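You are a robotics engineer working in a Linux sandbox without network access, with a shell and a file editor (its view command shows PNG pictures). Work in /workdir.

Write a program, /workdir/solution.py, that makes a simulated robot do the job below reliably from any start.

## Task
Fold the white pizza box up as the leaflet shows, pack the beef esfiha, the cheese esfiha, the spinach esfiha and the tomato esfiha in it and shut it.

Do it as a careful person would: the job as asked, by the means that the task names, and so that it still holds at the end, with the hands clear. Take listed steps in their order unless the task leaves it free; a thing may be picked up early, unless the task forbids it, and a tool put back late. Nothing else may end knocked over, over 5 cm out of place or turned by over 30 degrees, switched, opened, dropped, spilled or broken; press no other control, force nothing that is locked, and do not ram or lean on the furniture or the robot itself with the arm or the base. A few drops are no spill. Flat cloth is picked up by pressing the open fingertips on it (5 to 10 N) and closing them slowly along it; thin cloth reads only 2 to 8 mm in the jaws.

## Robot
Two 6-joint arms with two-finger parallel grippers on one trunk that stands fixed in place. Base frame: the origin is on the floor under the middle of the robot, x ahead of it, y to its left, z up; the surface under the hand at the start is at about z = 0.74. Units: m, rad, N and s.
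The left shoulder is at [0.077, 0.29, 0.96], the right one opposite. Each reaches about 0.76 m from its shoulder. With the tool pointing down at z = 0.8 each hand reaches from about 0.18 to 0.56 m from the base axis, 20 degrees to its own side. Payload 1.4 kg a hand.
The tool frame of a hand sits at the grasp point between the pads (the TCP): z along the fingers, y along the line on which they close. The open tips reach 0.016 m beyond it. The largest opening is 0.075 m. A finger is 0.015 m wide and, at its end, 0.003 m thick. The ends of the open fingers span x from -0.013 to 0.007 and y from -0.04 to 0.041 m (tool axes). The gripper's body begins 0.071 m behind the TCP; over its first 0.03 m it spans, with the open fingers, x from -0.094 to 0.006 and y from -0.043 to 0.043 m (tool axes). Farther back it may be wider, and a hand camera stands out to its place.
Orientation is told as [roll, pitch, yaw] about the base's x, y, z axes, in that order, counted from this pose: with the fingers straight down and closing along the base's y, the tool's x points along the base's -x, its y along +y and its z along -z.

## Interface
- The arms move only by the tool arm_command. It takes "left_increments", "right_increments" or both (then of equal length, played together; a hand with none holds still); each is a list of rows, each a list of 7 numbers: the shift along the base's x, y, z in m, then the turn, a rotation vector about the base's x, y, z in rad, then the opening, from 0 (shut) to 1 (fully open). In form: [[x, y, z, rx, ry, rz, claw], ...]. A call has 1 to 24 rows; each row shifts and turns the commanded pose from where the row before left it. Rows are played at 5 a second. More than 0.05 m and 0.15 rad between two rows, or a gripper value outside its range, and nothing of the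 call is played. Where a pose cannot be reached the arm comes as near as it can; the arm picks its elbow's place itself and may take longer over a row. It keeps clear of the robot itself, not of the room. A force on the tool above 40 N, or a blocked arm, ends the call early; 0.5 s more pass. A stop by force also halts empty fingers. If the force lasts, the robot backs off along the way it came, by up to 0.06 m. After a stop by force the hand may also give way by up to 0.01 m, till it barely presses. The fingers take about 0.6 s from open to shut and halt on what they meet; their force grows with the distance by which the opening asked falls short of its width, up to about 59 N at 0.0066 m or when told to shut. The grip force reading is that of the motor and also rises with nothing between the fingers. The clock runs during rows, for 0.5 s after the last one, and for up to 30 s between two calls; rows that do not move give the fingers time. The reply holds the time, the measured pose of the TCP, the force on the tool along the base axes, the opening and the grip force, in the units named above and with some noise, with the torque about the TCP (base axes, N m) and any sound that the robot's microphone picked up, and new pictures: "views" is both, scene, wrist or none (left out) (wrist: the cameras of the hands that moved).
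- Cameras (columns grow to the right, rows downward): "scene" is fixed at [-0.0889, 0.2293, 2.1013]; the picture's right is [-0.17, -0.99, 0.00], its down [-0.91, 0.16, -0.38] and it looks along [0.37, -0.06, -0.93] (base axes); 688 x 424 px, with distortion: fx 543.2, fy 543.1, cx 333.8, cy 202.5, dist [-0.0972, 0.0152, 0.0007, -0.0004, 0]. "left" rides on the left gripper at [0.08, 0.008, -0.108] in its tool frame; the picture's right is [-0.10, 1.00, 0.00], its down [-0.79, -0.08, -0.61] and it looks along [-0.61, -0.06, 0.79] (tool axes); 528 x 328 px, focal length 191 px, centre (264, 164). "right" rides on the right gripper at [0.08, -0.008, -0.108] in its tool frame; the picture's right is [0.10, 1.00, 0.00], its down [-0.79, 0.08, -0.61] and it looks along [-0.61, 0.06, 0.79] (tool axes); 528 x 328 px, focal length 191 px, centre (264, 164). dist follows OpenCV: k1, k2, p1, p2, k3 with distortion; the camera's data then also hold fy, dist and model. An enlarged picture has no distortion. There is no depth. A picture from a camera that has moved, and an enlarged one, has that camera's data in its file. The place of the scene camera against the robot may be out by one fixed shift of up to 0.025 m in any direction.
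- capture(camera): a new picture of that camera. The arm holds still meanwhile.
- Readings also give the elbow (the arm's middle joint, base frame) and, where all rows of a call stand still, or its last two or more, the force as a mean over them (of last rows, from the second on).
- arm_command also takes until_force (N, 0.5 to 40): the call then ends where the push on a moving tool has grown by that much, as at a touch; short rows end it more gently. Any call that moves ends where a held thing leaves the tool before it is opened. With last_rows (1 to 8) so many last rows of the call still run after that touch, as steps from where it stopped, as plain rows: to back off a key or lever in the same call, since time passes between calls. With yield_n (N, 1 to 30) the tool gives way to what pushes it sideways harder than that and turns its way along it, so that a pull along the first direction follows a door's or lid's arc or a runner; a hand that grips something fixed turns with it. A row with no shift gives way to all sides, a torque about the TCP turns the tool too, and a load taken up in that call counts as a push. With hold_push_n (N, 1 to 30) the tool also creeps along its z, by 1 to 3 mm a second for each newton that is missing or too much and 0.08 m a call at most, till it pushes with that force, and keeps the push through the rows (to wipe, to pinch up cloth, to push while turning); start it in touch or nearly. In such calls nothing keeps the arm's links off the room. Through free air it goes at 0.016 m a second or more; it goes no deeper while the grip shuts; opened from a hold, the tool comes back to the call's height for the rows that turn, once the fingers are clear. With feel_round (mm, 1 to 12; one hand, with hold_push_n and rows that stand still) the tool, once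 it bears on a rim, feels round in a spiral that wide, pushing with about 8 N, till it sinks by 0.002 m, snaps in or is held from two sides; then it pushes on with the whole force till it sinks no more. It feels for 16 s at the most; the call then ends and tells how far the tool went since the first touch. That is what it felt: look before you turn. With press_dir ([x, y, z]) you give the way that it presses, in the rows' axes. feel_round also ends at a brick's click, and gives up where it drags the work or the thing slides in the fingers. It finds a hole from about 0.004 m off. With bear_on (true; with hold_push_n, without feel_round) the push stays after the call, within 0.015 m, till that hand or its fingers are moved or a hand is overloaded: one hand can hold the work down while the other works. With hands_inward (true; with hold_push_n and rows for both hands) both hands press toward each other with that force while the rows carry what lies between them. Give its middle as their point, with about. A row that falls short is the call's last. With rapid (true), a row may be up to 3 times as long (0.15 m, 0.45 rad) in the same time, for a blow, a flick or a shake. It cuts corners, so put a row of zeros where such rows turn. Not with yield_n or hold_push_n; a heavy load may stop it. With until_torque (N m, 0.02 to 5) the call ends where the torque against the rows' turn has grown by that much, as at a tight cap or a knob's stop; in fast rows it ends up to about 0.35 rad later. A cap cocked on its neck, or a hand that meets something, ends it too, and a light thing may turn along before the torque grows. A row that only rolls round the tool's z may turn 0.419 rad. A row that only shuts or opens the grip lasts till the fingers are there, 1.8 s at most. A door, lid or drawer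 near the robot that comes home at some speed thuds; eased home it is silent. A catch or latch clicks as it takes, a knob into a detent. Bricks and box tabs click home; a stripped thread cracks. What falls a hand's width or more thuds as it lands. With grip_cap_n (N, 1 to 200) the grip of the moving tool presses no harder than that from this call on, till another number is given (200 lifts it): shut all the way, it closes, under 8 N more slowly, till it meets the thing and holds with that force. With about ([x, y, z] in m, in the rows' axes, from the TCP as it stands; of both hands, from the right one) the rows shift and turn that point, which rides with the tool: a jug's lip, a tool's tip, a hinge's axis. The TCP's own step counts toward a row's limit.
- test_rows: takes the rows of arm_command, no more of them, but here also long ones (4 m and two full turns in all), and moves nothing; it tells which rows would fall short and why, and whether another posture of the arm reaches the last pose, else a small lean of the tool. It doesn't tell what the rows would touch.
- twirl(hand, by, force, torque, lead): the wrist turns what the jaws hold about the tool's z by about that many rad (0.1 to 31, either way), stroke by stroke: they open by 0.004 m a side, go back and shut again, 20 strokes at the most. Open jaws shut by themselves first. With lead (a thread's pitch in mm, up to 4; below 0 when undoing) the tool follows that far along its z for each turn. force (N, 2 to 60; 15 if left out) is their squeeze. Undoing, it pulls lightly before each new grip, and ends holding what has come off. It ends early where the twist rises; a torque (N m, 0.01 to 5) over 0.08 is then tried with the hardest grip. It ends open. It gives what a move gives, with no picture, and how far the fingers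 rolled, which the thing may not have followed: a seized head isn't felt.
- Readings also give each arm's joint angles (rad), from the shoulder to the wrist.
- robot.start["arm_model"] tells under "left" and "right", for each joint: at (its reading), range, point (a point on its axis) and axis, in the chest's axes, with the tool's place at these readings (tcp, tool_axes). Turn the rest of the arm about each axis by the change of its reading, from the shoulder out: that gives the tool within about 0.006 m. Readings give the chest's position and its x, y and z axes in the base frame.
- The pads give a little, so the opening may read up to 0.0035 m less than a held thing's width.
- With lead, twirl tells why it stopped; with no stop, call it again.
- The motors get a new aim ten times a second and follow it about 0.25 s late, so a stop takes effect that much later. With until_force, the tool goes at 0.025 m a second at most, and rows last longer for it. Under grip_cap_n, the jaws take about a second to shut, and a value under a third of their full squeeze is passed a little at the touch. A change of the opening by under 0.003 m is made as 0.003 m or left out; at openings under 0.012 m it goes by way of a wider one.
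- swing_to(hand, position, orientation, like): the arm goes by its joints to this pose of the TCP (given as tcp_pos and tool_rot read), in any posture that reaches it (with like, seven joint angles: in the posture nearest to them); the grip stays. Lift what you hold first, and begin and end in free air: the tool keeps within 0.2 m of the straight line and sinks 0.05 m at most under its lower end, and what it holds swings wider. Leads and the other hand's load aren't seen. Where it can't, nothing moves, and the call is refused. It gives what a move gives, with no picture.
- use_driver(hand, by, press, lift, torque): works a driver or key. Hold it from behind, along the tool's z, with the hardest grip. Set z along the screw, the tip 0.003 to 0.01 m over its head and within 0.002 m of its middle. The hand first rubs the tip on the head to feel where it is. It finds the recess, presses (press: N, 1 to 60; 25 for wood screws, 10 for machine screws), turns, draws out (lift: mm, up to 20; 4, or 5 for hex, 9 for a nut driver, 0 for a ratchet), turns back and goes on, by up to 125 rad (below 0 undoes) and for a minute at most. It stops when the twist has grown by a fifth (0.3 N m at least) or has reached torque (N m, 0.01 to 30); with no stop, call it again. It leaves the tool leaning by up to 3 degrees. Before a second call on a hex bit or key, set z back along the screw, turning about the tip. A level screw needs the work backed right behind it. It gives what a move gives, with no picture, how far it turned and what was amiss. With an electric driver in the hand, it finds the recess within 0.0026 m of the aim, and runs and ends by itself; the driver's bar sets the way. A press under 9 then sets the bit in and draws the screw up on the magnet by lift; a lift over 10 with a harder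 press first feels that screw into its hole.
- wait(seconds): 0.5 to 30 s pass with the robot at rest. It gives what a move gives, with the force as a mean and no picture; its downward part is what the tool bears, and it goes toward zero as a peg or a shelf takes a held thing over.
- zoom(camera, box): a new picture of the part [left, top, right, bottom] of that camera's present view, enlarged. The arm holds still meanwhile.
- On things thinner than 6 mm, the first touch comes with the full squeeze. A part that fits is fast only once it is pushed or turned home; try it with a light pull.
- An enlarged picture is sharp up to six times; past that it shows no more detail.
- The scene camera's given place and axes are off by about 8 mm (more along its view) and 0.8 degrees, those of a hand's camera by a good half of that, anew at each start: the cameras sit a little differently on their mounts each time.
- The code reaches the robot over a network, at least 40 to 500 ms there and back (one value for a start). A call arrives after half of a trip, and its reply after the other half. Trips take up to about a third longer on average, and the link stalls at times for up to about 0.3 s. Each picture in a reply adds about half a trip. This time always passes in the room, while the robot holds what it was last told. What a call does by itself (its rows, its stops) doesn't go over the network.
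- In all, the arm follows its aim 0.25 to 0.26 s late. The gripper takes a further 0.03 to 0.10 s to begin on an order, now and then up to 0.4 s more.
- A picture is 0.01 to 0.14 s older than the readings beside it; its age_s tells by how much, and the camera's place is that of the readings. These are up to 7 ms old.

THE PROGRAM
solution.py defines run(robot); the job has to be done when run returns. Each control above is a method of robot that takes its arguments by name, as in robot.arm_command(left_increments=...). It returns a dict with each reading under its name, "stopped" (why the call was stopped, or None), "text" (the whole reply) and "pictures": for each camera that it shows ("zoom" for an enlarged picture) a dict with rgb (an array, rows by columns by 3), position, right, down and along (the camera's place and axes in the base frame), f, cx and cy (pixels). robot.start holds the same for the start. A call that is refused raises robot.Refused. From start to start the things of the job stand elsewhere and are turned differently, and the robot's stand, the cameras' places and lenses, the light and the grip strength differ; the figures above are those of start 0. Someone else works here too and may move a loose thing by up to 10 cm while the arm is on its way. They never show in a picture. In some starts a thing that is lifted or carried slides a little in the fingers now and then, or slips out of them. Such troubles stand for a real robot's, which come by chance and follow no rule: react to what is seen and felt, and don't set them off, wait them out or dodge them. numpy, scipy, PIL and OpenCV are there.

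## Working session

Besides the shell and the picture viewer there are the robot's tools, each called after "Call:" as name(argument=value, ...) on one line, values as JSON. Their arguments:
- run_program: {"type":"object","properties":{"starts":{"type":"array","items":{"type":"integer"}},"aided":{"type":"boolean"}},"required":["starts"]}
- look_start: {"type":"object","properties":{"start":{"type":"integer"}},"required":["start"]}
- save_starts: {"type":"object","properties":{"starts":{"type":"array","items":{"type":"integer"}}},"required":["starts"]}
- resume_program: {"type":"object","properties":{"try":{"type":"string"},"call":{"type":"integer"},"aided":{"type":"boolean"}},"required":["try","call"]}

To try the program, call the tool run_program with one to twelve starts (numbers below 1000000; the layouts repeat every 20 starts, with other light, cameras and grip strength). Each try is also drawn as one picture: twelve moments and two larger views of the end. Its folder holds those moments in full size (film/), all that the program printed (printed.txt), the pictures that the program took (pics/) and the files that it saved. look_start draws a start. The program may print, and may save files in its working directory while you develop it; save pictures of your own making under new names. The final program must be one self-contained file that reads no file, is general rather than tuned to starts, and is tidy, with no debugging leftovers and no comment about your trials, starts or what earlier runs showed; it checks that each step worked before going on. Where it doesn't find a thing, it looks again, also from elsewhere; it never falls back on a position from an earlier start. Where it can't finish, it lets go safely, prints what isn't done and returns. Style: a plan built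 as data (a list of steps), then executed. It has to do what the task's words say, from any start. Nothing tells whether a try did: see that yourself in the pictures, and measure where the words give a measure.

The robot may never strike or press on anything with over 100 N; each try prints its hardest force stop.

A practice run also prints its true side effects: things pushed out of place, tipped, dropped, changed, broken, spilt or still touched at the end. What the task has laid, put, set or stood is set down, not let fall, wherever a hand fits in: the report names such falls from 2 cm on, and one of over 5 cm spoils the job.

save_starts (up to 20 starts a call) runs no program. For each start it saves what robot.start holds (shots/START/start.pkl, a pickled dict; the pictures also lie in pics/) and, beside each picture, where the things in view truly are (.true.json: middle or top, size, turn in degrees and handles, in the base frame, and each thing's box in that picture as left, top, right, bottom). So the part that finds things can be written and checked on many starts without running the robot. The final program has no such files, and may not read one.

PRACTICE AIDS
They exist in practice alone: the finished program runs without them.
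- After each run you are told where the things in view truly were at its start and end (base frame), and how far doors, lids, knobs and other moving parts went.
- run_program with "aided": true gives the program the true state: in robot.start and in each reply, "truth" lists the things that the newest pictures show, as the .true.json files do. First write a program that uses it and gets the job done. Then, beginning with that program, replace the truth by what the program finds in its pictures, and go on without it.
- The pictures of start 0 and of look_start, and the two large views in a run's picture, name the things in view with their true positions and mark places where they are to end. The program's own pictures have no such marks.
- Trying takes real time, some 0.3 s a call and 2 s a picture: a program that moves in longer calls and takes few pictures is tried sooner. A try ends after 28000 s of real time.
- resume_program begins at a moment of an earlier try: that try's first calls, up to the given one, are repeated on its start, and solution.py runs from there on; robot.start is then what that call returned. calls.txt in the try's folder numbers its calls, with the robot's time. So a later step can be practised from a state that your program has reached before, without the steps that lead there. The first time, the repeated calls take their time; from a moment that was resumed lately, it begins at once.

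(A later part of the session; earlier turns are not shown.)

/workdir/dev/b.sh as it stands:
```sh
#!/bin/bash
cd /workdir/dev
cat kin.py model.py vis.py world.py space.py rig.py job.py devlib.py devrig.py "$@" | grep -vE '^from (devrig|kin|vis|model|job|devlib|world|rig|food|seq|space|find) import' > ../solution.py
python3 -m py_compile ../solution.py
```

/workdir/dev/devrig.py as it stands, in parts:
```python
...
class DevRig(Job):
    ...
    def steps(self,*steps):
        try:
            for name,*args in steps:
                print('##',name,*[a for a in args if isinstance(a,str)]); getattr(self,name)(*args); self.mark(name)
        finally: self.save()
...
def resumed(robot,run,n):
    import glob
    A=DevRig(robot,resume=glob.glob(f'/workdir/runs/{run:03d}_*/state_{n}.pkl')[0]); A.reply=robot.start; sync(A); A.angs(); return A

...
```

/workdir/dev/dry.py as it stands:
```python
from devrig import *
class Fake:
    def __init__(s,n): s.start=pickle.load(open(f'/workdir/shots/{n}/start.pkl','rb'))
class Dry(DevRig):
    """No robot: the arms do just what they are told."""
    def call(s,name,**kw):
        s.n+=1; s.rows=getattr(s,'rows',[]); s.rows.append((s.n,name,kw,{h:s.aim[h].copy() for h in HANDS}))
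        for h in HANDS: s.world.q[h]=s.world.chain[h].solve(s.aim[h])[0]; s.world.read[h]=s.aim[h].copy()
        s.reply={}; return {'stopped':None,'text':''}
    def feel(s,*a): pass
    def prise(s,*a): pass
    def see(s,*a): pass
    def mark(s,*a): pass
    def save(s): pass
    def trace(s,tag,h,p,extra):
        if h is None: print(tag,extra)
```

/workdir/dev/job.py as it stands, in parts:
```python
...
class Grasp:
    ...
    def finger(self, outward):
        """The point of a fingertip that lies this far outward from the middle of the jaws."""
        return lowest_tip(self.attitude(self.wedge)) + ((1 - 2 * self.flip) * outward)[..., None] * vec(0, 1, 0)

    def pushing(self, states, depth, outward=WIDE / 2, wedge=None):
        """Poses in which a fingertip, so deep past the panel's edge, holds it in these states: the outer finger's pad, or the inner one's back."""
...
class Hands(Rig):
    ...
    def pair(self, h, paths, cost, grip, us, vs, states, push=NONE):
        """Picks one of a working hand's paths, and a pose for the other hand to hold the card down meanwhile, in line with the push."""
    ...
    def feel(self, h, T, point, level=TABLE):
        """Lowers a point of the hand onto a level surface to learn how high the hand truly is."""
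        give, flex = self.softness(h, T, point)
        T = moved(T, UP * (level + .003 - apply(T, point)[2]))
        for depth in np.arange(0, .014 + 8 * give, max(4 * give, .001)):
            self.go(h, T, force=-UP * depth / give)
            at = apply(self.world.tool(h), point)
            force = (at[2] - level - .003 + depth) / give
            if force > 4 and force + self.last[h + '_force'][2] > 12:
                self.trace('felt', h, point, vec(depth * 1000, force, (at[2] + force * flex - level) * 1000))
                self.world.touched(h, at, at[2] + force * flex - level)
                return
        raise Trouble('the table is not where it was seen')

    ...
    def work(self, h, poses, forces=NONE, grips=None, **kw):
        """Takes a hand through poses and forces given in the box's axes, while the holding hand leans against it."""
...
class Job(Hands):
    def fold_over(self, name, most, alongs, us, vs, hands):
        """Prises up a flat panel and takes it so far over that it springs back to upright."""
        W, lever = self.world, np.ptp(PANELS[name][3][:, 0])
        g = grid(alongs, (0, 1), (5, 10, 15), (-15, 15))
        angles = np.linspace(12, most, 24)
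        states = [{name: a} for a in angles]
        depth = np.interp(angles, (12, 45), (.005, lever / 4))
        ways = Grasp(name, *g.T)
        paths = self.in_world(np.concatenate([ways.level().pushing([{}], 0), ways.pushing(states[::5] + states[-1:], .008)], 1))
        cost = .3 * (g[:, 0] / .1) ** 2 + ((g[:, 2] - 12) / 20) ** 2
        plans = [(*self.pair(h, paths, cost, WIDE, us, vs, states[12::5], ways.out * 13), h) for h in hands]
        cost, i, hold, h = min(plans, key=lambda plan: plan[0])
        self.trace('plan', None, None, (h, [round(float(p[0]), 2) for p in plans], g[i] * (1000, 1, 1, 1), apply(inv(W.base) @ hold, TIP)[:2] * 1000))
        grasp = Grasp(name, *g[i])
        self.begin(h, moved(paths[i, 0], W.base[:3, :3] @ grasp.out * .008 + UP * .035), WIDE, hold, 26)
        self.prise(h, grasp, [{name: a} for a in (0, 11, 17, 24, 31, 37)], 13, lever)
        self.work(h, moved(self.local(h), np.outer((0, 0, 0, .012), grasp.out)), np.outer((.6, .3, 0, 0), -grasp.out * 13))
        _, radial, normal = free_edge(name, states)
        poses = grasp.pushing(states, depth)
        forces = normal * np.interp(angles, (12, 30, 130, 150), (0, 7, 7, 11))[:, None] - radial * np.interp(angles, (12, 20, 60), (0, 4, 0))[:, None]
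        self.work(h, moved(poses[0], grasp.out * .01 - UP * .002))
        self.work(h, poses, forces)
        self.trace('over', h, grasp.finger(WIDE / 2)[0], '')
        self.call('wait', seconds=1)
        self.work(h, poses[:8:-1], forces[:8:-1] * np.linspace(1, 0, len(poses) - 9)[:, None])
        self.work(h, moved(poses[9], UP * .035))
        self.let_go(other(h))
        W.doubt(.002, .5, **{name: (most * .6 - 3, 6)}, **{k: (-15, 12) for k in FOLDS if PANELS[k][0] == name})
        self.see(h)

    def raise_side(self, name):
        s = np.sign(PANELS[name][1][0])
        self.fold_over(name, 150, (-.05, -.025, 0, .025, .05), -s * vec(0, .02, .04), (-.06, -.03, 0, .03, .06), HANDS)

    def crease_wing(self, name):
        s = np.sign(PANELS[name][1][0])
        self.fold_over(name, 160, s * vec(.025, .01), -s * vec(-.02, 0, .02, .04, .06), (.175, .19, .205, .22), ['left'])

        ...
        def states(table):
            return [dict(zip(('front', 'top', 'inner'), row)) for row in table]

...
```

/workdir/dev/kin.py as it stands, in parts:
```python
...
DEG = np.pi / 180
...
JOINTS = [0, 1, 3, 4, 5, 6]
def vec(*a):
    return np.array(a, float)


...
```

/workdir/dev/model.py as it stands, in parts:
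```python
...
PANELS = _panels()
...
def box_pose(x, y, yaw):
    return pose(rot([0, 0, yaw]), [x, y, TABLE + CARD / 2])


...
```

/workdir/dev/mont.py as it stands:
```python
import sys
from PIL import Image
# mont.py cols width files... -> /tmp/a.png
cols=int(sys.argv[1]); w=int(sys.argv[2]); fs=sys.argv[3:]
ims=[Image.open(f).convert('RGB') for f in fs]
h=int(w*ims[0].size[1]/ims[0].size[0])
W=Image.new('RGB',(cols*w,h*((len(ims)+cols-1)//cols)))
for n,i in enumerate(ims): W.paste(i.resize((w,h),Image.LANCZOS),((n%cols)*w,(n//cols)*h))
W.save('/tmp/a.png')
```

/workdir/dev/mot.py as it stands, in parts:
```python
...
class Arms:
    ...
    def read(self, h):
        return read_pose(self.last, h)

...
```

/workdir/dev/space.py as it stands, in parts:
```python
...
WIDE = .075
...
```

Call:
resume_program(try="049_start17", call=223, aided=true)

```text
start 17: the program crashed; ended at 474 s after 48 calls; force stops 0; side effects: esfiha box lid is still touched; picture: runs/051_start17/film.png
truly, at the start (base frame, m): white pizza box middle [0.381, 0.153, 0.741], turned 14.0 degrees; beef esfiha middle [0.253, -0.211, 0.752], turned -97.0 degrees; white pizza box inside top [0.381, 0.155, 0.743], turned 14.0 degrees; cheese esfiha middle [0.327, -0.163, 0.752], turned -27.0 degrees; spinach esfiha middle [0.388, -0.227, 0.752], turned 43.0 degrees; tomato esfiha middle [0.462, -0.179, 0.752], turned 113.0 degrees; esfiha tray middle [0.358, -0.195, 0.744], turned -97.0 degrees; white pizza box left side middle [0.269, 0.125, 0.741], turned to 0.0 degrees (shut 90.0, open 0.0); white pizza box left front ear middle [0.299, 0.006, 0.741], turned to -0.0 degrees (shut 90.0, open 0.0); white pizza box front wall middle [0.41, 0.036, 0.741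], turned to -0.0 degrees (shut 90.0, open 0.0); white pizza box wall top middle [0.417, 0.009, 0.741], turned to -0.0 degrees (shut 90.0, open 0.0); white pizza box inner wall middle [0.424, -0.017, 0.741], turned to 0.0 degrees (shut 90.0, open 0.0); white pizza box left back ear middle [0.24, 0.242, 0.741], turned to 0.0 degrees (shut 90.0, open 0.0); white pizza box back wall middle [0.352, 0.27, 0.741], turned to -0.0 degrees (shut 90.0, open 0.0); white pizza box right side middle [0.494, 0.181, 0.741], turned to 0.0 degrees (shut 90.0, open 0.0); white pizza box right front ear middle [0.523, 0.062, 0.741], turned to -0.0 degrees (shut 90.0, open 0.0)
truly, at the end (base frame, m): white pizza box middle [0.402, 0.125, 0.741], turned 1.0 degrees; beef esfiha middle [0.253, -0.211, 0.752], turned -97.0 degrees; cheese esfiha middle [0.327, -0.163, 0.752], turned -27.0 degrees; spinach esfiha middle [0.388, -0.227, 0.752], turned 43.0 degrees; tomato esfiha middle [0.462, -0.179, 0.752], turned 113.0 degrees; white pizza box back wall middle [0.4, 0.246, 0.741], turned to -0.0 degrees (shut 90.0, open 0.0); white pizza box left lid wing middle [0.292, 0.362, 0.742], turned to 1.4 degrees (shut 90.0, open 0.0); white pizza box lid middle [0.398, 0.361, 0.741], turned to 0.0 degrees (shut 90.0, open 0.0); white pizza box left back ear middle [0.335, 0.22, 0.766], turned to 84.2 degrees (shut 90.0, open 0.0); white pizza box right back ear middle [0.466, 0.227, 0.765], turned to 73.0 degrees (shut 90.0, open 0.0); white pizza box right lid wing middle [0.504, 0.366, 0.742], turned to 0.1 degrees (shut 90.0, open 0.0); white pizza box lid flap middle [0.396, 0.472, 0.742], turned to 0.2 degrees (shut 90.0, open 0.0); white pizza box left side middle [0.31, 0.123, 0.766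], turned to 88.8 degrees (shut 90.0, open 0.0); white pizza box right side middle [0.494, 0.127, 0.766], turned to 90.0 degrees (shut 90.0, open 0.0); white pizza box inner wall middle [0.404, 0.035, 0.767], turned to 98.7 degrees (shut 90.0, open 0.0); white pizza box wall top middle [0.404, 0.031, 0.79], turned to 80.3 degrees (shut 90.0, open 0.0)
truly, parts that move: white pizza box left side turns from 90 (shut) to 0 (open) degrees: 0 at the start, 0 to 88.8 on the way, 88.8 at the end; white pizza box left front ear turns from 90 (shut) to 0 (open) degrees: -0 at the start, -0 to -0 on the way, -0 at the end; white pizza box front wall turns from 90 (shut) to 0 (open) degrees: -0 at the start, -0 to 89.7 on the way, 89.5 at the end; white pizza box wall top turns from 90 (shut) to 0 (open) degrees: -0 at the start, -0 to 80.8 on the way, 80.3 at the end; white pizza box inner wall turns from 90 (shut) to 0 (open) degrees: 0 at the start, 0 to 99.6 on the way, 98.7 at the end; white pizza box left back ear turns from 90 (shut) to 0 (open) degrees: 0 at the start, 0 to 84.3 on the way, 84.2 at the end; white pizza box back wall turns from 90 (shut) to 0 (open) degrees: -0 at the start, -1.3 to 0.2 on the way, -0 at the end; white pizza box right side turns from 90 (shut) to 0 (open) degrees: 0 at the start, 0 to 90 on the way, 90 at the end
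se l [129.3 213.1   4.7] F [ 8.  0. -2.] [ 3.7  1.7 -0.3]  [0.1 0.2]
252 prise l [129.6 213.2   5.1] F [14.  3. -2.] [3.9 1.9 0.1]  [0.1 0.2]
253 prise l [128.8 213.    9.3] F [12.  1. -4.] [3.6 1.7 1.7] wingF=9 [0.1 0.2]
254 prise l [128.6 213.5  10.5] F [12.  1. -3.] [ 4.3  2.2 -1.2] wingN=1 [0.1 0.2]
255 prise l [129.  212.9  15.5] F [14.  3. -5.] [ 6.1  1.8 -0.8] wingN=2 [0.1 0.5]
256 prise l [129.  212.6  18.8] F [15.  0. -3.] [ 7.6  2.2 -1.8] wingF=11 [0.1 0.7]
257 prise l [128.3 213.   23.4] F [13. -0. -3.] [ 9.   2.4 -0.7] wingN=4 [-0.1  0.7]
260 over l [ 57.2 203.5   5. ] F [-3. -1.  4.]  wingN=2 wingF=0 [13.4  9.2]
266 see l 0.19 [-17.  -10.7  -0.   -5.1] wingF=0(+93)
== crease_wing @call 266
## crease_wing wingN
plan ('left', [2.05], array([-10.,   0.,  10.,  15.]), array([  5.5, 173.2]))
Traceback (most recent call last):
  File "solution.py", line 1313, in run
    A.steps(('slide','front',box_pose(.385,.11,-4*DEG)),('crease_wing','wingF'),('crease_wing','wingN'))
    ~~~~~~~^^^^^^^^^^^^^^^^^^^^^^^^^^^^^^^^^^^^^^^^^^^^^^^^^^^^^^^^^^^^^^^^^^^^^^^^^^^^^^^^^^^^^^^^^^^^^
  File "solution.py", line 1283, in steps
    print('##',name,*[a for a in args if isinstance(a,str)]); getattr(self,name)(*args); self.mark(name)
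                                                              ~~~~~~~~~~~~~~~~~~^^^^^^^
  File "solution.py", line 1039, in crease_wing
    self.fold_over(name, 160, s * vec(.025, .01), -s * vec(-.02, 0, .02, .04, .06), (.175, .19, .205, .22), ['left'])
    ~~~~~~~~~~~~~~^^^^^^^^^^^^^^^^^^^^^^^^^^^^^^^^^^^^^^^^^^^^^^^^^^^^^^^^^^^^^^^^^^^^^^^^^^^^^^^^^^^^^^^^^^^^^^^^^^^
  File "solution.py", line 1017, in fold_over
    self.begin(h, moved(paths[i, 0], W.base[:3, :3] @ grasp.out * .008 + UP * .035), WIDE, hold, 26)
    ~~~~~~~~~~^^^^^^^^^^^^^^^^^^^^^^^^^^^^^^^^^^^^^^^^^^^^^^^^^^^^^^^^^^^^^^^^^^^^^^^^^^^^^^^^^^^^^^
  File "solution.py", line 942, in begin
    self.hold(other(h), hold, force)
    ~~~~~~~~~^^^^^^^^^^^^^^^^^^^^^^^
  File "solution.py", line 946, in hold
    self.feel(h, T, lowest_tip(T[:3, :3]), TABLE + CARD)
    ~~~~~~~~~^^^^^^^^^^^^^^^^^^^^^^^^^^^^^^^^^^^^^^^^^^^
  File "solution.py", line 937, in feel
    raise Trouble('the table is not where it was seen')
<run_path>.Trouble: the table is not where it was seen
```

```bash
cd /workdir/runs/051_start17 && head -32 printed.txt | cut -c1-200; cd ../../dev; python3 mont.py 4 400 ../runs/051_start17/film/0[3-9]*.png ../runs/051_start17/film/1[0]*.png
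```

```text
## slide front
plan (np.float64(0.0), 'left', array([1., 0., 0.]))
227 see l 0.80 [-0.3  0.5  0.   0.1] 
229 pinched l [  1.4 -94.   25.2] F [-1. -0.  0.] 9.1  [1.  0.8]
233 see l 0.81 [ 0.6 -1.   0.   0.5] 
== slide @call 233
## crease_wing wingF
plan ('left', [0.57], array([ 25.,   1.,  10., -15.]), array([-64.5, 193.8]))
242 see l 0.94 [-1.3 -0.2  0.  -0.2] 
248 in l [128.9 213.    0.4] F [ 5. -1.  4.]   [0.1 0.2]
249 prise l [129.5 212.    1.1] F [13.  1. -2.] [ 3.8  0.7 -1.9]  [0.1 0.2]
250 prise l [129.  212.5   3.4] F [ 6. -0. -2.] [ 3.3  1.2 -1.1] wingF=4 [0.1 0.2]
251 prise l [129.3 213.1   4.7] F [ 8.  0. -2.] [ 3.7  1.7 -0.3]  [0.1 0.2]
252 prise l [129.6 213.2   5.1] F [14.  3. -2.] [3.9 1.9 0.1]  [0.1 0.2]
253 prise l [128.8 213.    9.3] F [12.  1. -4.] [3.6 1.7 1.7] wingF=9 [0.1 0.2]
254 prise l [128.6 213.5  10.5] F [12.  1. -3.] [ 4.3  2.2 -1.2] wingN=1 [0.1 0.2]
255 prise l [129.  212.9  15.5] F [14.  3. -5.] [ 6.1  1.8 -0.8] wingN=2 [0.1 0.5]
256 prise l [129.  212.6  18.8] F [15.  0. -3.] [ 7.6  2.2 -1.8] wingF=11 [0.1 0.7]
257 prise l [128.3 213.   23.4] F [13. -0. -3.] [ 9.   2.4 -0.7] wingN=4 [-0.1  0.7]
260 over l [ 57.2 203.5   5. ] F [-3. -1.  4.]  wingN=2 wingF=0 [13.4  9.2]
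266 see l 0.19 [-17.  -10.7  -0.   -5.1] wingF=0(+93)
== crease_wing @call 266
## crease_wing wingN
plan ('left', [2.05], array([-10.,   0.,  10.,  15.]), array([  5.5, 173.2]))
Traceback (most recent call last):
  File "solution.py", line 1313, in run
    A.steps(('slide','front',box_pose(.385,.11,-4*DEG)),('crease_wing','wingF'),('crease_wing','wingN'))
    ~~~~~~~^^^^^^^^^^^^^^^^^^^^^^^^^^^^^^^^^^^^^^^^^^^^^^^^^^^^^^^^^^^^^^^^^^^^^^^^^^^^^^^^^^^^^^^^^^^^^
```

View /tmp/a.png

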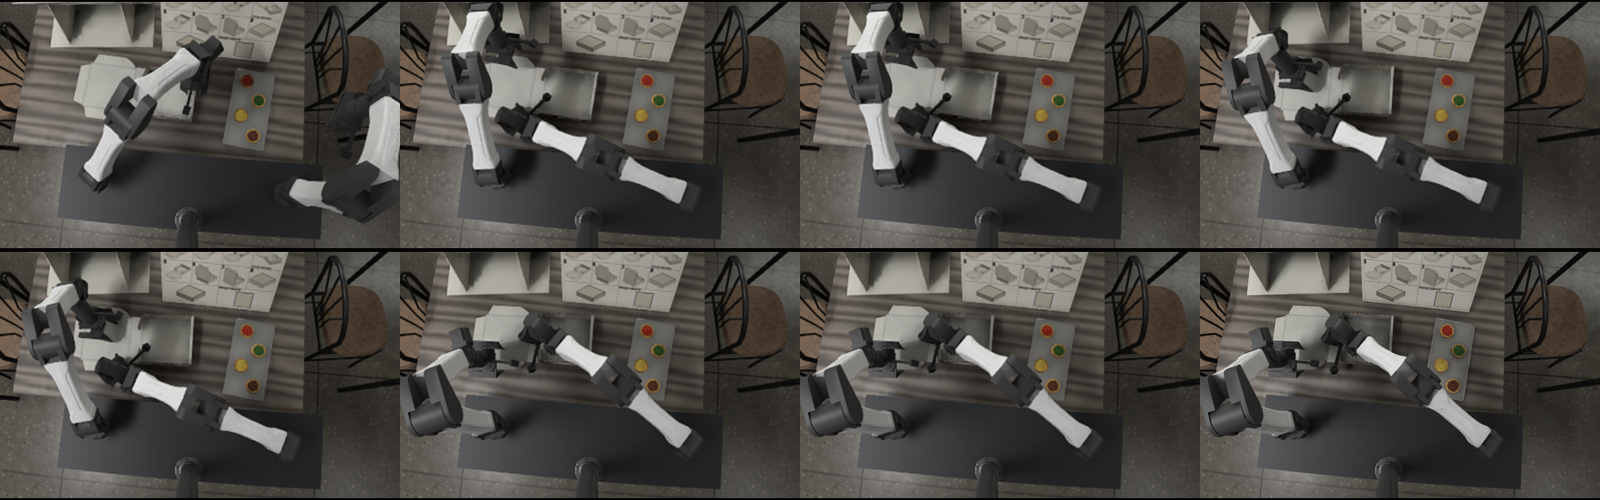

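```bash
cd /workdir/dev && cat > lg.py <<'E'
import sys,glob
from dry import *
run=int(sys.argv[1]); a,b=int(sys.argv[2]),int(sys.argv[3]); h=sys.argv[4]
L=pickle.load(open(glob.glob(f'/workdir/runs/{run:03d}_*/log.pkl')[0],'rb'))
for n,name,kw,r,before,pics,aim in L:
    if a<=n<=b and h+'_tcp_pos' in r: print(n,name,kw,'aim',aim[h][:3,3]*1000,'read',np.array(r[h+'_tcp_pos'])*1000,'F',r[h+'_force'],'q',np.round(np.degrees(np.array(r[h+'_joint angles'])[JOINTS])),r['stopped'] or '')
E
python3 lg.py 51 234 241 right;  python3 lg.py 51 267 275 right
```

```text
234 arm_command {} aim [ 275.2 -426.6  954.8] read [ 274.9 -425.4  955.9] F [1.1, -0.7, -0.2] q [-30.   1. 109.  66.  90.  -4.] 
235 arm_command {} aim [304.2 319.7 788.6] read [356.3 216.4 862.5] F [-1.5, -3.3, 1.7] q [ 65.  47.  78.  12.  95. -55.] 
236 arm_command {} aim [304.2 319.7 788.6] read [301.8 320.6 793.4] F [-2.4, -8.5, 2.4] q [ 73.  70.  53.  11.  96. -60.] 
237 arm_command {} aim [304.2 319.7 776.5] read [302.3 320.2 781. ] F [-2.8, -6.5, 0.3] q [ 73.  71.  52.  10.  96. -60.] 
238 arm_command {} aim [299.1 310.7 762.2] read [301.7 320.3 778.5] F [0.4, 3.4, 6.1] q [ 73.  72.  52.  10.  96. -60.] 
239 arm_command {} aim [293.9 301.  748.4] read [300.9 319.1 775.5] F [-3.2, -6.4, 12.3] q [ 74.  72.  53.   9.  96. -60.] 
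240 arm_command {} aim [271.  258.6 696.9] read [298.2 314.8 760.6] F [-3.3, -4.7, 24.7] q [ 74.  73.  53.   9.  95. -59.] 
241 wait {'seconds': 0.5} aim [271.  258.6 696.9] read [298.3 315.  760.8] F [-3.6, -3.8, 24.2] q [ 74.  73.  53.   9.  95. -59.] 
267 arm_command {} aim [387.4 311.1 804.2] read [386.3 311.  804. ] F [-4.8, -7.0, 1.5] q [58. 70. 58. -5. 87. 71.] 
268 arm_command {} aim [387.4 311.1 804.2] read [386.2 311.  804.2] F [-2.2, -2.8, 1.1] q [58. 70. 58. -5. 87. 70.] 
269 arm_command {} aim [387.5 311.3 792.2] read [385.9 311.3 791.9] F [-2.6, -4.9, 0.5] q [58. 72. 57. -6. 87. 70.] 
270 arm_command {} aim [383.6 302.  774.3] read [383.6 305.5 782.3] F [-5.7, -7.3, 3.2] q [58. 72. 58. -5. 87. 70.] 
271 arm_command {} aim [379.3 292.  757.1] read [382.5 304.9 780.7] F [1.5, 2.9, 4.9] q [58. 72. 58. -5. 87. 70.] 
```

```bash
cd /workdir/dev && python3 - <<'E'
s=open('job.py').read()
s=s.replace("np.arange(0, .014 + 8 * give, max(4 * give, .001))","np.arange(0, .014 + 14 * give, max(4 * give, .001))")
s=s.replace("""        depth = np.interp(angles, (12, 45), (.005, lever / 4))
""","""        depth, grips = np.interp(angles, (12, 45), (.005, lever / 4)), np.interp(angles, (30, 90), (WIDE, .026))
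""")
s=s.replace("ways.pushing(states[::5] + states[-1:], .008)], 1))","ways.pushing(states, depth, grips / 2)[:, [0, 5, 10, 15, 20, 23]]], 1))")
s=s.replace("self.pair(h, paths, cost, WIDE, us, vs, states[12::5], ways.out * 13)","self.pair(h, paths, cost, .05, ways.out[0] * vec(-.005, .01, .025), vs, states[12::5], ways.out * 13)")
s=s.replace("poses = grasp.pushing(states, depth)\n        forces = normal","poses = grasp.pushing(states, depth, grips / 2)\n        forces = normal")
s=s.replace("self.work(h, poses, forces)\n        self.trace('over', h, grasp.finger(WIDE / 2)[0], '')","self.work(h, poses, forces, grips)\n        self.trace('over', h, grasp.finger(vec(grips[-1] / 2))[0], '')")
s=s.replace("np.linspace(1, 0, len(poses) - 9)[:, None])\n","np.linspace(1, 0, len(poses) - 9)[:, None], grips[:8:-1])\n")
s=s.replace("def fold_over(self, name, most, alongs, us, vs, hands):","def fold_over(self, name, most, alongs, vs, hands):")
s=s.replace("""        s = np.sign(PANELS[name][1][0])
        self.fold_over(name, 150, (-.05, -.025, 0, .025, .05), -s * vec(0, .02, .04), (-.06""","""        self.fold_over(name, 150, (-.05, -.025, 0, .025, .05), (-.06""")
s=s.replace("""        s = np.sign(PANELS[name][1][0])
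        self.fold_over(name, 160, s * vec(.025, .01), -s * vec(-.02, 0, .02, .04, .06), (.175""","""        self.fold_over(name, 160, np.sign(PANELS[name][1][0]) * vec(.025, .01, -.01), (.175""")
open('job.py','w').write(s)
E
cat > t32.py <<'E'
from dry import *
class Stop(Exception): pass
class D(DevRig):
    def trace(s,tag,h,p,extra):
        print(extra[1],*extra[2:],end=' | '); raise Stop
A=D(Fake(17),resume='/workdir/runs/049_start17/state_223.pkl'); W=A.world; W.angles.update(front=90,top=85,inner=95,fearN=90,fearF=90)
for x,y in((.35,.11),(.385,.11),(.42,.11),(.385,.15)):
    for yaw in(-10,0,10):
        W.base=box_pose(x,y,yaw*DEG); print(x,y,yaw,end=': ')
        for n in('wingN','wingF'):
            try: A.crease_wing(n)
            except Stop: pass
        print()
E
python3 t32.py
```

```text
0.35 0.11 -10: [1.17] [-10.   0.  10.  15.] [ 10.3 174.5] | [0.76] [ 10.   1.  15. -15.] [ 14.6 201.6] | 
0.35 0.11 0: [1.24] [-10.   0.  15.  15.] [-11.  179.5] | [0.54] [ 10.   1.  10. -15.] [ -9.4 209. ] | 
0.35 0.11 10: [28.9] [-10.   1.   5.  15.] [-13.2 175.7] | [0.49] [ 10.   1.  15. -15.] [  5.4 191.5] | 
0.385 0.11 -10: [1.47] [-10.   0.  10.  15.] [ -4.2 174.6] | [0.91] [ 25.   1.  10. -15.] [ -9.8 208.4] | 
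0.385 0.11 0: [1.34] [10.  0. 15. 15.] [ -0.7 206.1] | [0.63] [ 10.   1.  15. -15.] [  5.7 209. ] | 
0.385 0.11 10: [1.92] [10.  0.  5. 15.] [ -5.  191.1] | [0.52] [ 25.   1.  15. -15.] [ -8.6 209.7] | 
0.42 0.11 -10: [1.8] [-10.   0.  10.  15.] [ -4.3 174.1] | [2.1] [25.  1.  5. 15.] [ -9.3 177.7] | 
0.42 0.11 0: [2.06] [-10.   0.  10.  15.] [-28.3 175.5] | [0.85] [ 25.   1.  10. -15.] [ -9.1 194.1] | 
0.42 0.11 10: [1.48] [10.  0. 15. 15.] [-20.  190.8] | [0.55] [ 25.   1.  10. -15.] [ -8.4 194.8] | 
0.385 0.15 -10: [2.03] [-10.   0.  10.  15.] [-19.2 174.5] | [2.55] [ 25.   1.  10. -15.] [ 19.1 175.2] | 
0.385 0.15 0: [1.69] [-10.   0.  10.  15.] [ -4.3 173.8] | [1.68] [ 25.   1.  10. -15.] [  0.6 173.6] | 
0.385 0.15 10: [2.11] [10.  0. 10. 15.] [ -4.6 188. ] | [0.7] [ 25.   1.  10. -15.] [ -8.8 194.4] | 
```

```bash
cd /workdir/dev && cat > e18.py <<'E'
def run(robot):
    A=resumed(robot,51,233); A.mute=('felt',)
    A.steps(('crease_wing','wingF'),('crease_wing','wingN'))
E
./b.sh e18.py
```

```text
(no output)
```

Call:
resume_program(try="051_start17", call=233, aided=true)

```text
start 17: the program crashed; ended at 432 s after 18 calls; force stops 0; side effects: sweet carousel leaflet was pushed out of place; esfiha box lid is still touched; esfiha box right dust is still touched; picture: runs/052_start17/film.png
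truly, at the start (base frame, m): white pizza box middle [0.381, 0.153, 0.741], turned 14.0 degrees; beef esfiha middle [0.253, -0.211, 0.752], turned -97.0 degrees; white pizza box inside top [0.381, 0.155, 0.743], turned 14.0 degrees; cheese esfiha middle [0.327, -0.163, 0.752], turned -27.0 degrees; spinach esfiha middle [0.388, -0.227, 0.752], turned 43.0 degrees; tomato esfiha middle [0.462, -0.179, 0.752], turned 113.0 degrees; esfiha tray middle [0.358, -0.195, 0.744], turned -97.0 degrees; white pizza box left side middle [0.269, 0.125, 0.741], turned to 0.0 degrees (shut 90.0, open 0.0); white pizza box left front ear middle [0.299, 0.006, 0.741], turned to -0.0 degrees (shut 90.0, open 0.0); white pizza box front wall middle [0.41, 0.036, 0.741], turned to -0.0 degrees (shut 90.0, open 0.0); white pizza box wall top middle [0.417, 0.009, 0.741], turned to -0.0 degrees (shut 90.0, open 0.0); white pizza box inner wall middle [0.424, -0.017, 0.741], turned to 0.0 degrees (shut 90.0, open 0.0); white pizza box left back ear middle [0.24, 0.242, 0.741], turned to 0.0 degrees (shut 90.0, open 0.0); white pizza box back wall middle [0.352, 0.27, 0.741], turned to -0.0 degrees (shut 90.0, open 0.0); white pizza box right side middle [0.494, 0.181, 0.741], turned to 0.0 degrees (shut 90.0, open 0.0); white pizza box right front ear middle [0.523, 0.062, 0.741], turned to -0.0 degrees (shut 90.0, open 0.0)
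truly, at the end (base frame, m): white pizza box middle [0.385, 0.114, 0.741], turned -4.0 degrees; beef esfiha middle [0.253, -0.211, 0.752], turned -97.0 degrees; white pizza box inside top [0.385, 0.116, 0.743], turned -4.0 degrees; cheese esfiha middle [0.327, -0.163, 0.752], turned -27.0 degrees; spinach esfiha middle [0.388, -0.227, 0.752], turned 43.0 degrees; tomato esfiha middle [0.462, -0.179, 0.752], turned 113.0 degrees; white pizza box right lid wing middle [0.506, 0.346, 0.743], turned to 4.6 degrees (shut 90.0, open 0.0); white pizza box lid middle [0.4, 0.35, 0.741], turned to 0.1 degrees (shut 90.0, open 0.0); white pizza box back wall middle [0.393, 0.235, 0.741], turned to -0.1 degrees (shut 90.0, open 0.0); white pizza box left lid wing middle [0.295, 0.36, 0.741], turned to 0.1 degrees (shut 90.0, open 0.0); white pizza box left back ear middle [0.326, 0.214, 0.766], turned to 84.2 degrees (shut 90.0, open 0.0); white pizza box right back ear middle [0.457, 0.211, 0.765], turned to 73.0 degrees (shut 90.0, open 0.0); white pizza box lid flap middle [0.408, 0.461, 0.741], turned to 0.1 degrees (shut 90.0, open 0.0); white pizza box left side middle [0.293, 0.12, 0.766], turned to 88.8 degrees (shut 90.0, open 0.0); white pizza box right side middle [0.477, 0.108, 0.766], turned to 90.0 degrees (shut 90.0, open 0.0); white pizza box inner wall middle [0.379, 0.025, 0.767], turned to 98.7 degrees (shut 90.0, open 0.0)
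truly, parts that move: white pizza box left side turns from 90 (shut) to 0 (open) degrees: 0 at the start, 0 to 88.8 on the way, 88.8 at the end; white pizza box left front ear turns from 90 (shut) to 0 (open) degrees: -0 at the start, -0 to -0 on the way, -0 at the end; white pizza box front wall turns from 90 (shut) to 0 (open) degrees: -0 at the start, -0 to 89.7 on the way, 89.5 at the end; white pizza box wall top turns from 90 (shut) to 0 (open) degrees: -0 at the start, -0 to 80.8 on the way, 80.3 at the end; white pizza box inner wall turns from 90 (shut) to 0 (open) degrees: 0 at the start, 0 to 99.6 on the way, 98.7 at the end; white pizza box left back ear turns from 90 (shut) to 0 (open) degrees: 0 at the start, 0 to 84.3 on the way, 84.2 at the end; white pizza box back wall turns from 90 (shut) to 0 (open) degrees: -0 at the start, -0.1 to 0.2 on the way, -0.1 at the end; white pizza box right side turns from 90 (shut) to 0 (open) degrees: 0 at the start, 0 to 90 on the way, 90 at the end
## crease_wing wingF
plan ('left', [0.66], array([ 25.,   1.,  15., -15.]), array([ -9.5, 208.7]))
242 see l 0.96 [-1.2  0.3 -0.  -0.2] 
247 in l [129.9 212.6   0.7] F [12.  1.  7.]   [ 0.1 -0. ]
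248 prise l [129.9 212.7   1.5] F [ 6. -2.  1.] [ 3.5  1.7 -1.5] wingF=1 [ 0.1 -0. ]
249 prise l [129.7 212.    3.2] F [ 2. -1. -1.] [ 3.3  0.9 -1.3] wingF=4 [ 0.1 -0. ]
250 prise l [130.  211.4   3.6] F [ 6. -0. -2.] [ 3.6  0.3 -1.4]  [ 0.1 -0. ]
HEARD 251 left : row 1 (row 1: joint 4 at its end (1 is at the shoulder); short by 0.004 m and 0.035 rad)
Traceback (most recent call last):
  File "solution.py", line 1311, in run
    A.steps(('crease_wing','wingF'),('crease_wing','wingN'))
    ~~~~~~~^^^^^^^^^^^^^^^^^^^^^^^^^^^^^^^^^^^^^^^^^^^^^^^^^
  File "solution.py", line 1281, in steps
    print('##',name,*[a for a in args if isinstance(a,str)]); getattr(self,name)(*args); self.mark(name)
                                                              ~~~~~~~~~~~~~~~~~~^^^^^^^
  File "solution.py", line 1037, in crease_wing
    self.fold_over(name, 160, np.sign(PANELS[name][1][0]) * vec(.025, .01, -.01), (.175, .19, .205, .22), ['left'])
    ~~~~~~~~~~~~~~^^^^^^^^^^^^^^^^^^^^^^^^^^^^^^^^^^^^^^^^^^^^^^^^^^^^^^^^^^^^^^^^^^^^^^^^^^^^^^^^^^^^^^^^^^^^^^^^^
  File "solution.py", line 1018, in fold_over
    self.prise(h, grasp, [{name: a} for a in (0, 11, 17, 24, 31, 37)], 13, lever)
    ~~~~~~~~~~^^^^^^^^^^^^^^^^^^^^^^^^^^^^^^^^^^^^^^^^^^^^^^^^^^^^^^^^^^^^^^^^^^^
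  File "solution.py", line 990, in prise
    self.work(h, poses(at + UP * lag, vec(*lean), vec(*yaw)), UP * lift - grasp.out * push)
    ~~~~~~~~~^^^^^^^^^^^^^^^^^^^^^^^^^^^^^^^^^^^^^^^^^^^^^^^^^^^^^^^^^^^^^^^^^^^^^^^^^^^^^^
  File "solution.py", line 966, in work
    self.play(paths, **kw)
    ~~~~~~~~~^^^^^^^^^^^^^
  File "solution.py", line 746, in play
    raise Trouble(why)
<run_path>.Trouble: a pose is out of reach
```

```bash
cd /workdir/dev; python3 mont.py 3 530 ../runs/052_start17/film/0[0123]*.png ../runs/052_start17/film/0[6]*.png ../runs/052_start17/film/11*.png; python3 lg.py 52 234 243 left
```

```text
234 arm_command {} aim [501.6 316.9 799.9] read [503.8 314.8 799.2] F [2.3, -0.1, 0.1] q [-7. 65. 48. 81. 92. 79.] 
235 arm_command {} aim [501.6 316.9 799.9] read [503.3 315.  799.1] F [2.7, -0.3, 0.0] q [-7. 65. 48. 81. 92. 79.] 
236 arm_command {} aim [501.6 316.9 799.9] read [502.8 314.8 799. ] F [-1.6, -0.1, -0.4] q [-7. 65. 48. 81. 92. 79.] 
237 arm_command {} aim [501.6 316.9 799.9] read [502.9 314.8 799. ] F [-0.4, -0.2, 0.7] q [-7. 65. 48. 81. 92. 79.] 
238 arm_command {} aim [501.6 316.9 799.9] read [502.8 314.8 799. ] F [-1.4, -1.0, 0.9] q [-7. 65. 48. 81. 92. 79.] 
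239 arm_command {} aim [501.6 316.9 799.9] read [502.8 314.8 799. ] F [-1.4, -0.9, 0.3] q [-7. 65. 48. 81. 92. 79.] 
240 arm_command {} aim [501.6 316.9 799.9] read [502.7 314.8 798.9] F [-2.1, -0.5, 0.3] q [-7. 65. 48. 81. 92. 79.] 
241 wait {'seconds': 0.5} aim [501.6 316.9 799.9] read [502.8 314.8 799. ] F [-1.9, -0.1, -0.5] q [-7. 65. 48. 81. 92. 79.] 
243 arm_command {} aim [502.5 333.  772.7] read [504.3 333.2 772.8] F [7.4, 1.2, -1.8] q [-8. 70. 45. 79. 94. 71.] 
```

View /tmp/a.png

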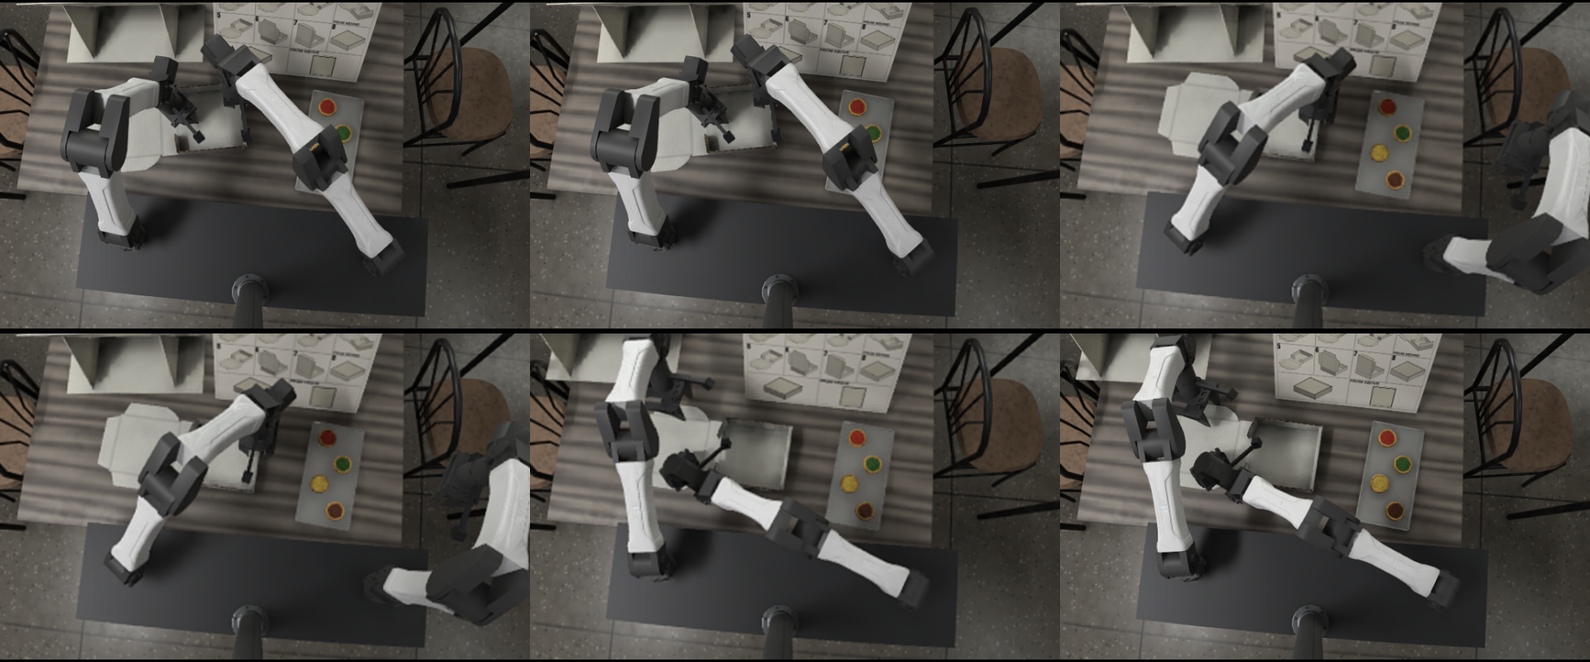

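```bash
cd /workdir/dev; python3 mont.py 4 480 $(for i in 0 3 5 7 8 9 10 11 12 14 15 16 18 19; do echo ../shots/$i/pics/000_scene.png; done)
```

```text
(no output)
```

View /tmp/a.png

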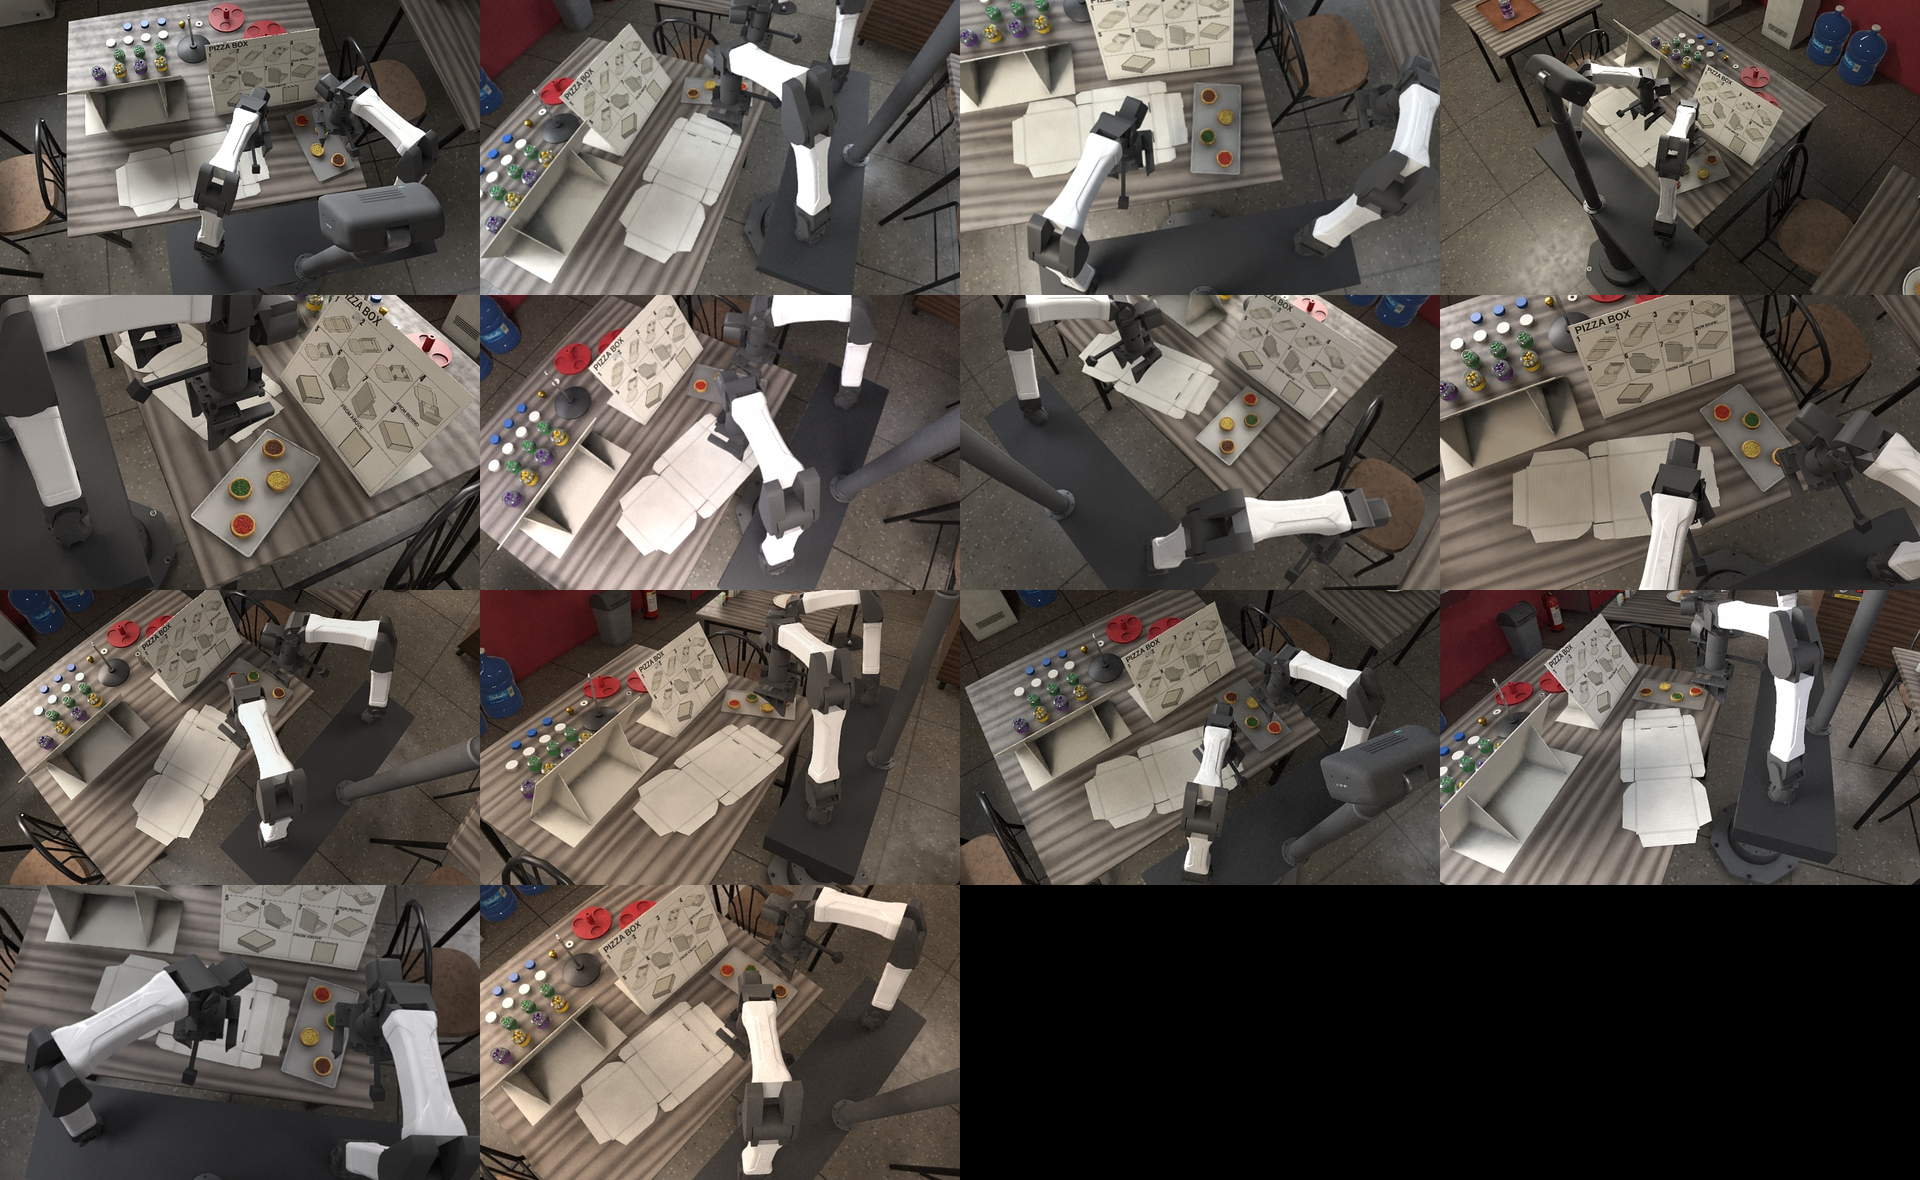

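```bash
cd /workdir/dev; python3 mont.py 3 528 $(for i in 17 1 6; do echo ../shots/$i/pics/000_left.png ../shots/$i/pics/000_right.png ../shots/$i/pics/000_scene.png; done); python3 - <<'E'
from dry import *
for s in range(20):
    st=Fake(s).start; print(s,np.array(st['left_tcp_pos'])*1000,np.array(st['right_tcp_pos'])*1000,np.degrees(st['left_tool_rot']),np.degrees(st['right_tool_rot']))
E
```

```text
0 [311.7 118.9 984.4] [ 303.1 -139.9 1003.8] [-0.3  0.  -0.2] [0.3 0.  0.1]
1 [272.2  32.3 952.6] [ 306.  -249.3  952.7] [-0.2 -0.3 -0.2] [0.3 0.  0.1]
2 [267.9  52.2 999.9] [ 302.6 -252.6  999.3] [ 0.4  0.  -0.2] [0.  0.2 0.1]
3 [326.9  69.2 952.1] [ 338.7 -202.   973.9] [-0.3  0.  -0.2] [0.2 0.1 0. ]
4 [300.2 146.5 992.1] [ 273.4 -443.7 1011.7] [-0.1  0.  -0.1] [-0.6  0.  -0.2]
5 [311.7 120.7 952. ] [ 325.4 -525.9  952.2] [-0.4 -0.1 -0.1] [-0.4 -0.1 -0.1]
6 [268.   54.2 951.8] [ 304.1 -551.3  952.2] [-0.3  0.  -0.1] [-0.6  0.  -0.2]
7 [310.2 126.3 952.5] [320.2 -95.8 953. ] [ 0.  -0.3 -0.1] [ 0.4 -0.1  0. ]
8 [273.8   8.3 951.8] [ 325.1 -289.4 1011.1] [-0.1 -0.2 -0.1] [ 0.2 -0.1  0. ]
9 [265.7  63.3 984.8] [ 339.8 -202.5  951.5] [-0.4  0.  -0.1] [ 0.  -0.1  0.2]
10 [358.6 163.5 952.2] [ 330.  -521.1  952.2] [ 0.1  0.3 -0.2] [-0.5 -0.1 -0.2]
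11 [318.2 101.  951.7] [ 288.3 -167.7 1005.5] [-0.4 -0.1 -0.2] [0.2 0.1 0.1]
12 [310.4 122.3 982.5] [ 361.6 -159.9  952.8] [-0.2  0.  -0.2] [ 0.3 -0.2  0.1]
13 [316.2 103.4 951.8] [ 350.7 -182.2  951.8] [ 0.   0.4 -0.2] [ 0.2 -0.1  0.1]
14 [ 262.9   76.9 1012.3] [ 327.3 -220.8  952.7] [ 0.  -0.2 -0.2] [ 0.3 -0.1  0.1]
15 [268.1  50.3 952. ] [ 333.2 -213.4  951.3] [-0.3  0.1 -0.2] [ 0.1 -0.2  0. ]
16 [264.   68.8 973.9] [ 340.5 -199.8  951.8] [-0.2  0.1 -0.2] [ 0.3 -0.1  0.1]
17 [320.9  96.  951.7] [ 327.4 -222.7  951.1] [ 0.  -0.2 -0.2] [ 0.2 -0.4  0. ]
18 [269.9  39.  982. ] [ 279.8 -278.9  980.1] [-0.3  0.1 -0.2] [-0.1  0.1  0. ]
19 [268.8  51.3 952.8] [ 334.5 -210.2  975.4] [-0.1 -0.2 -0.2] [ 0.2 -0.2  0.1]
```

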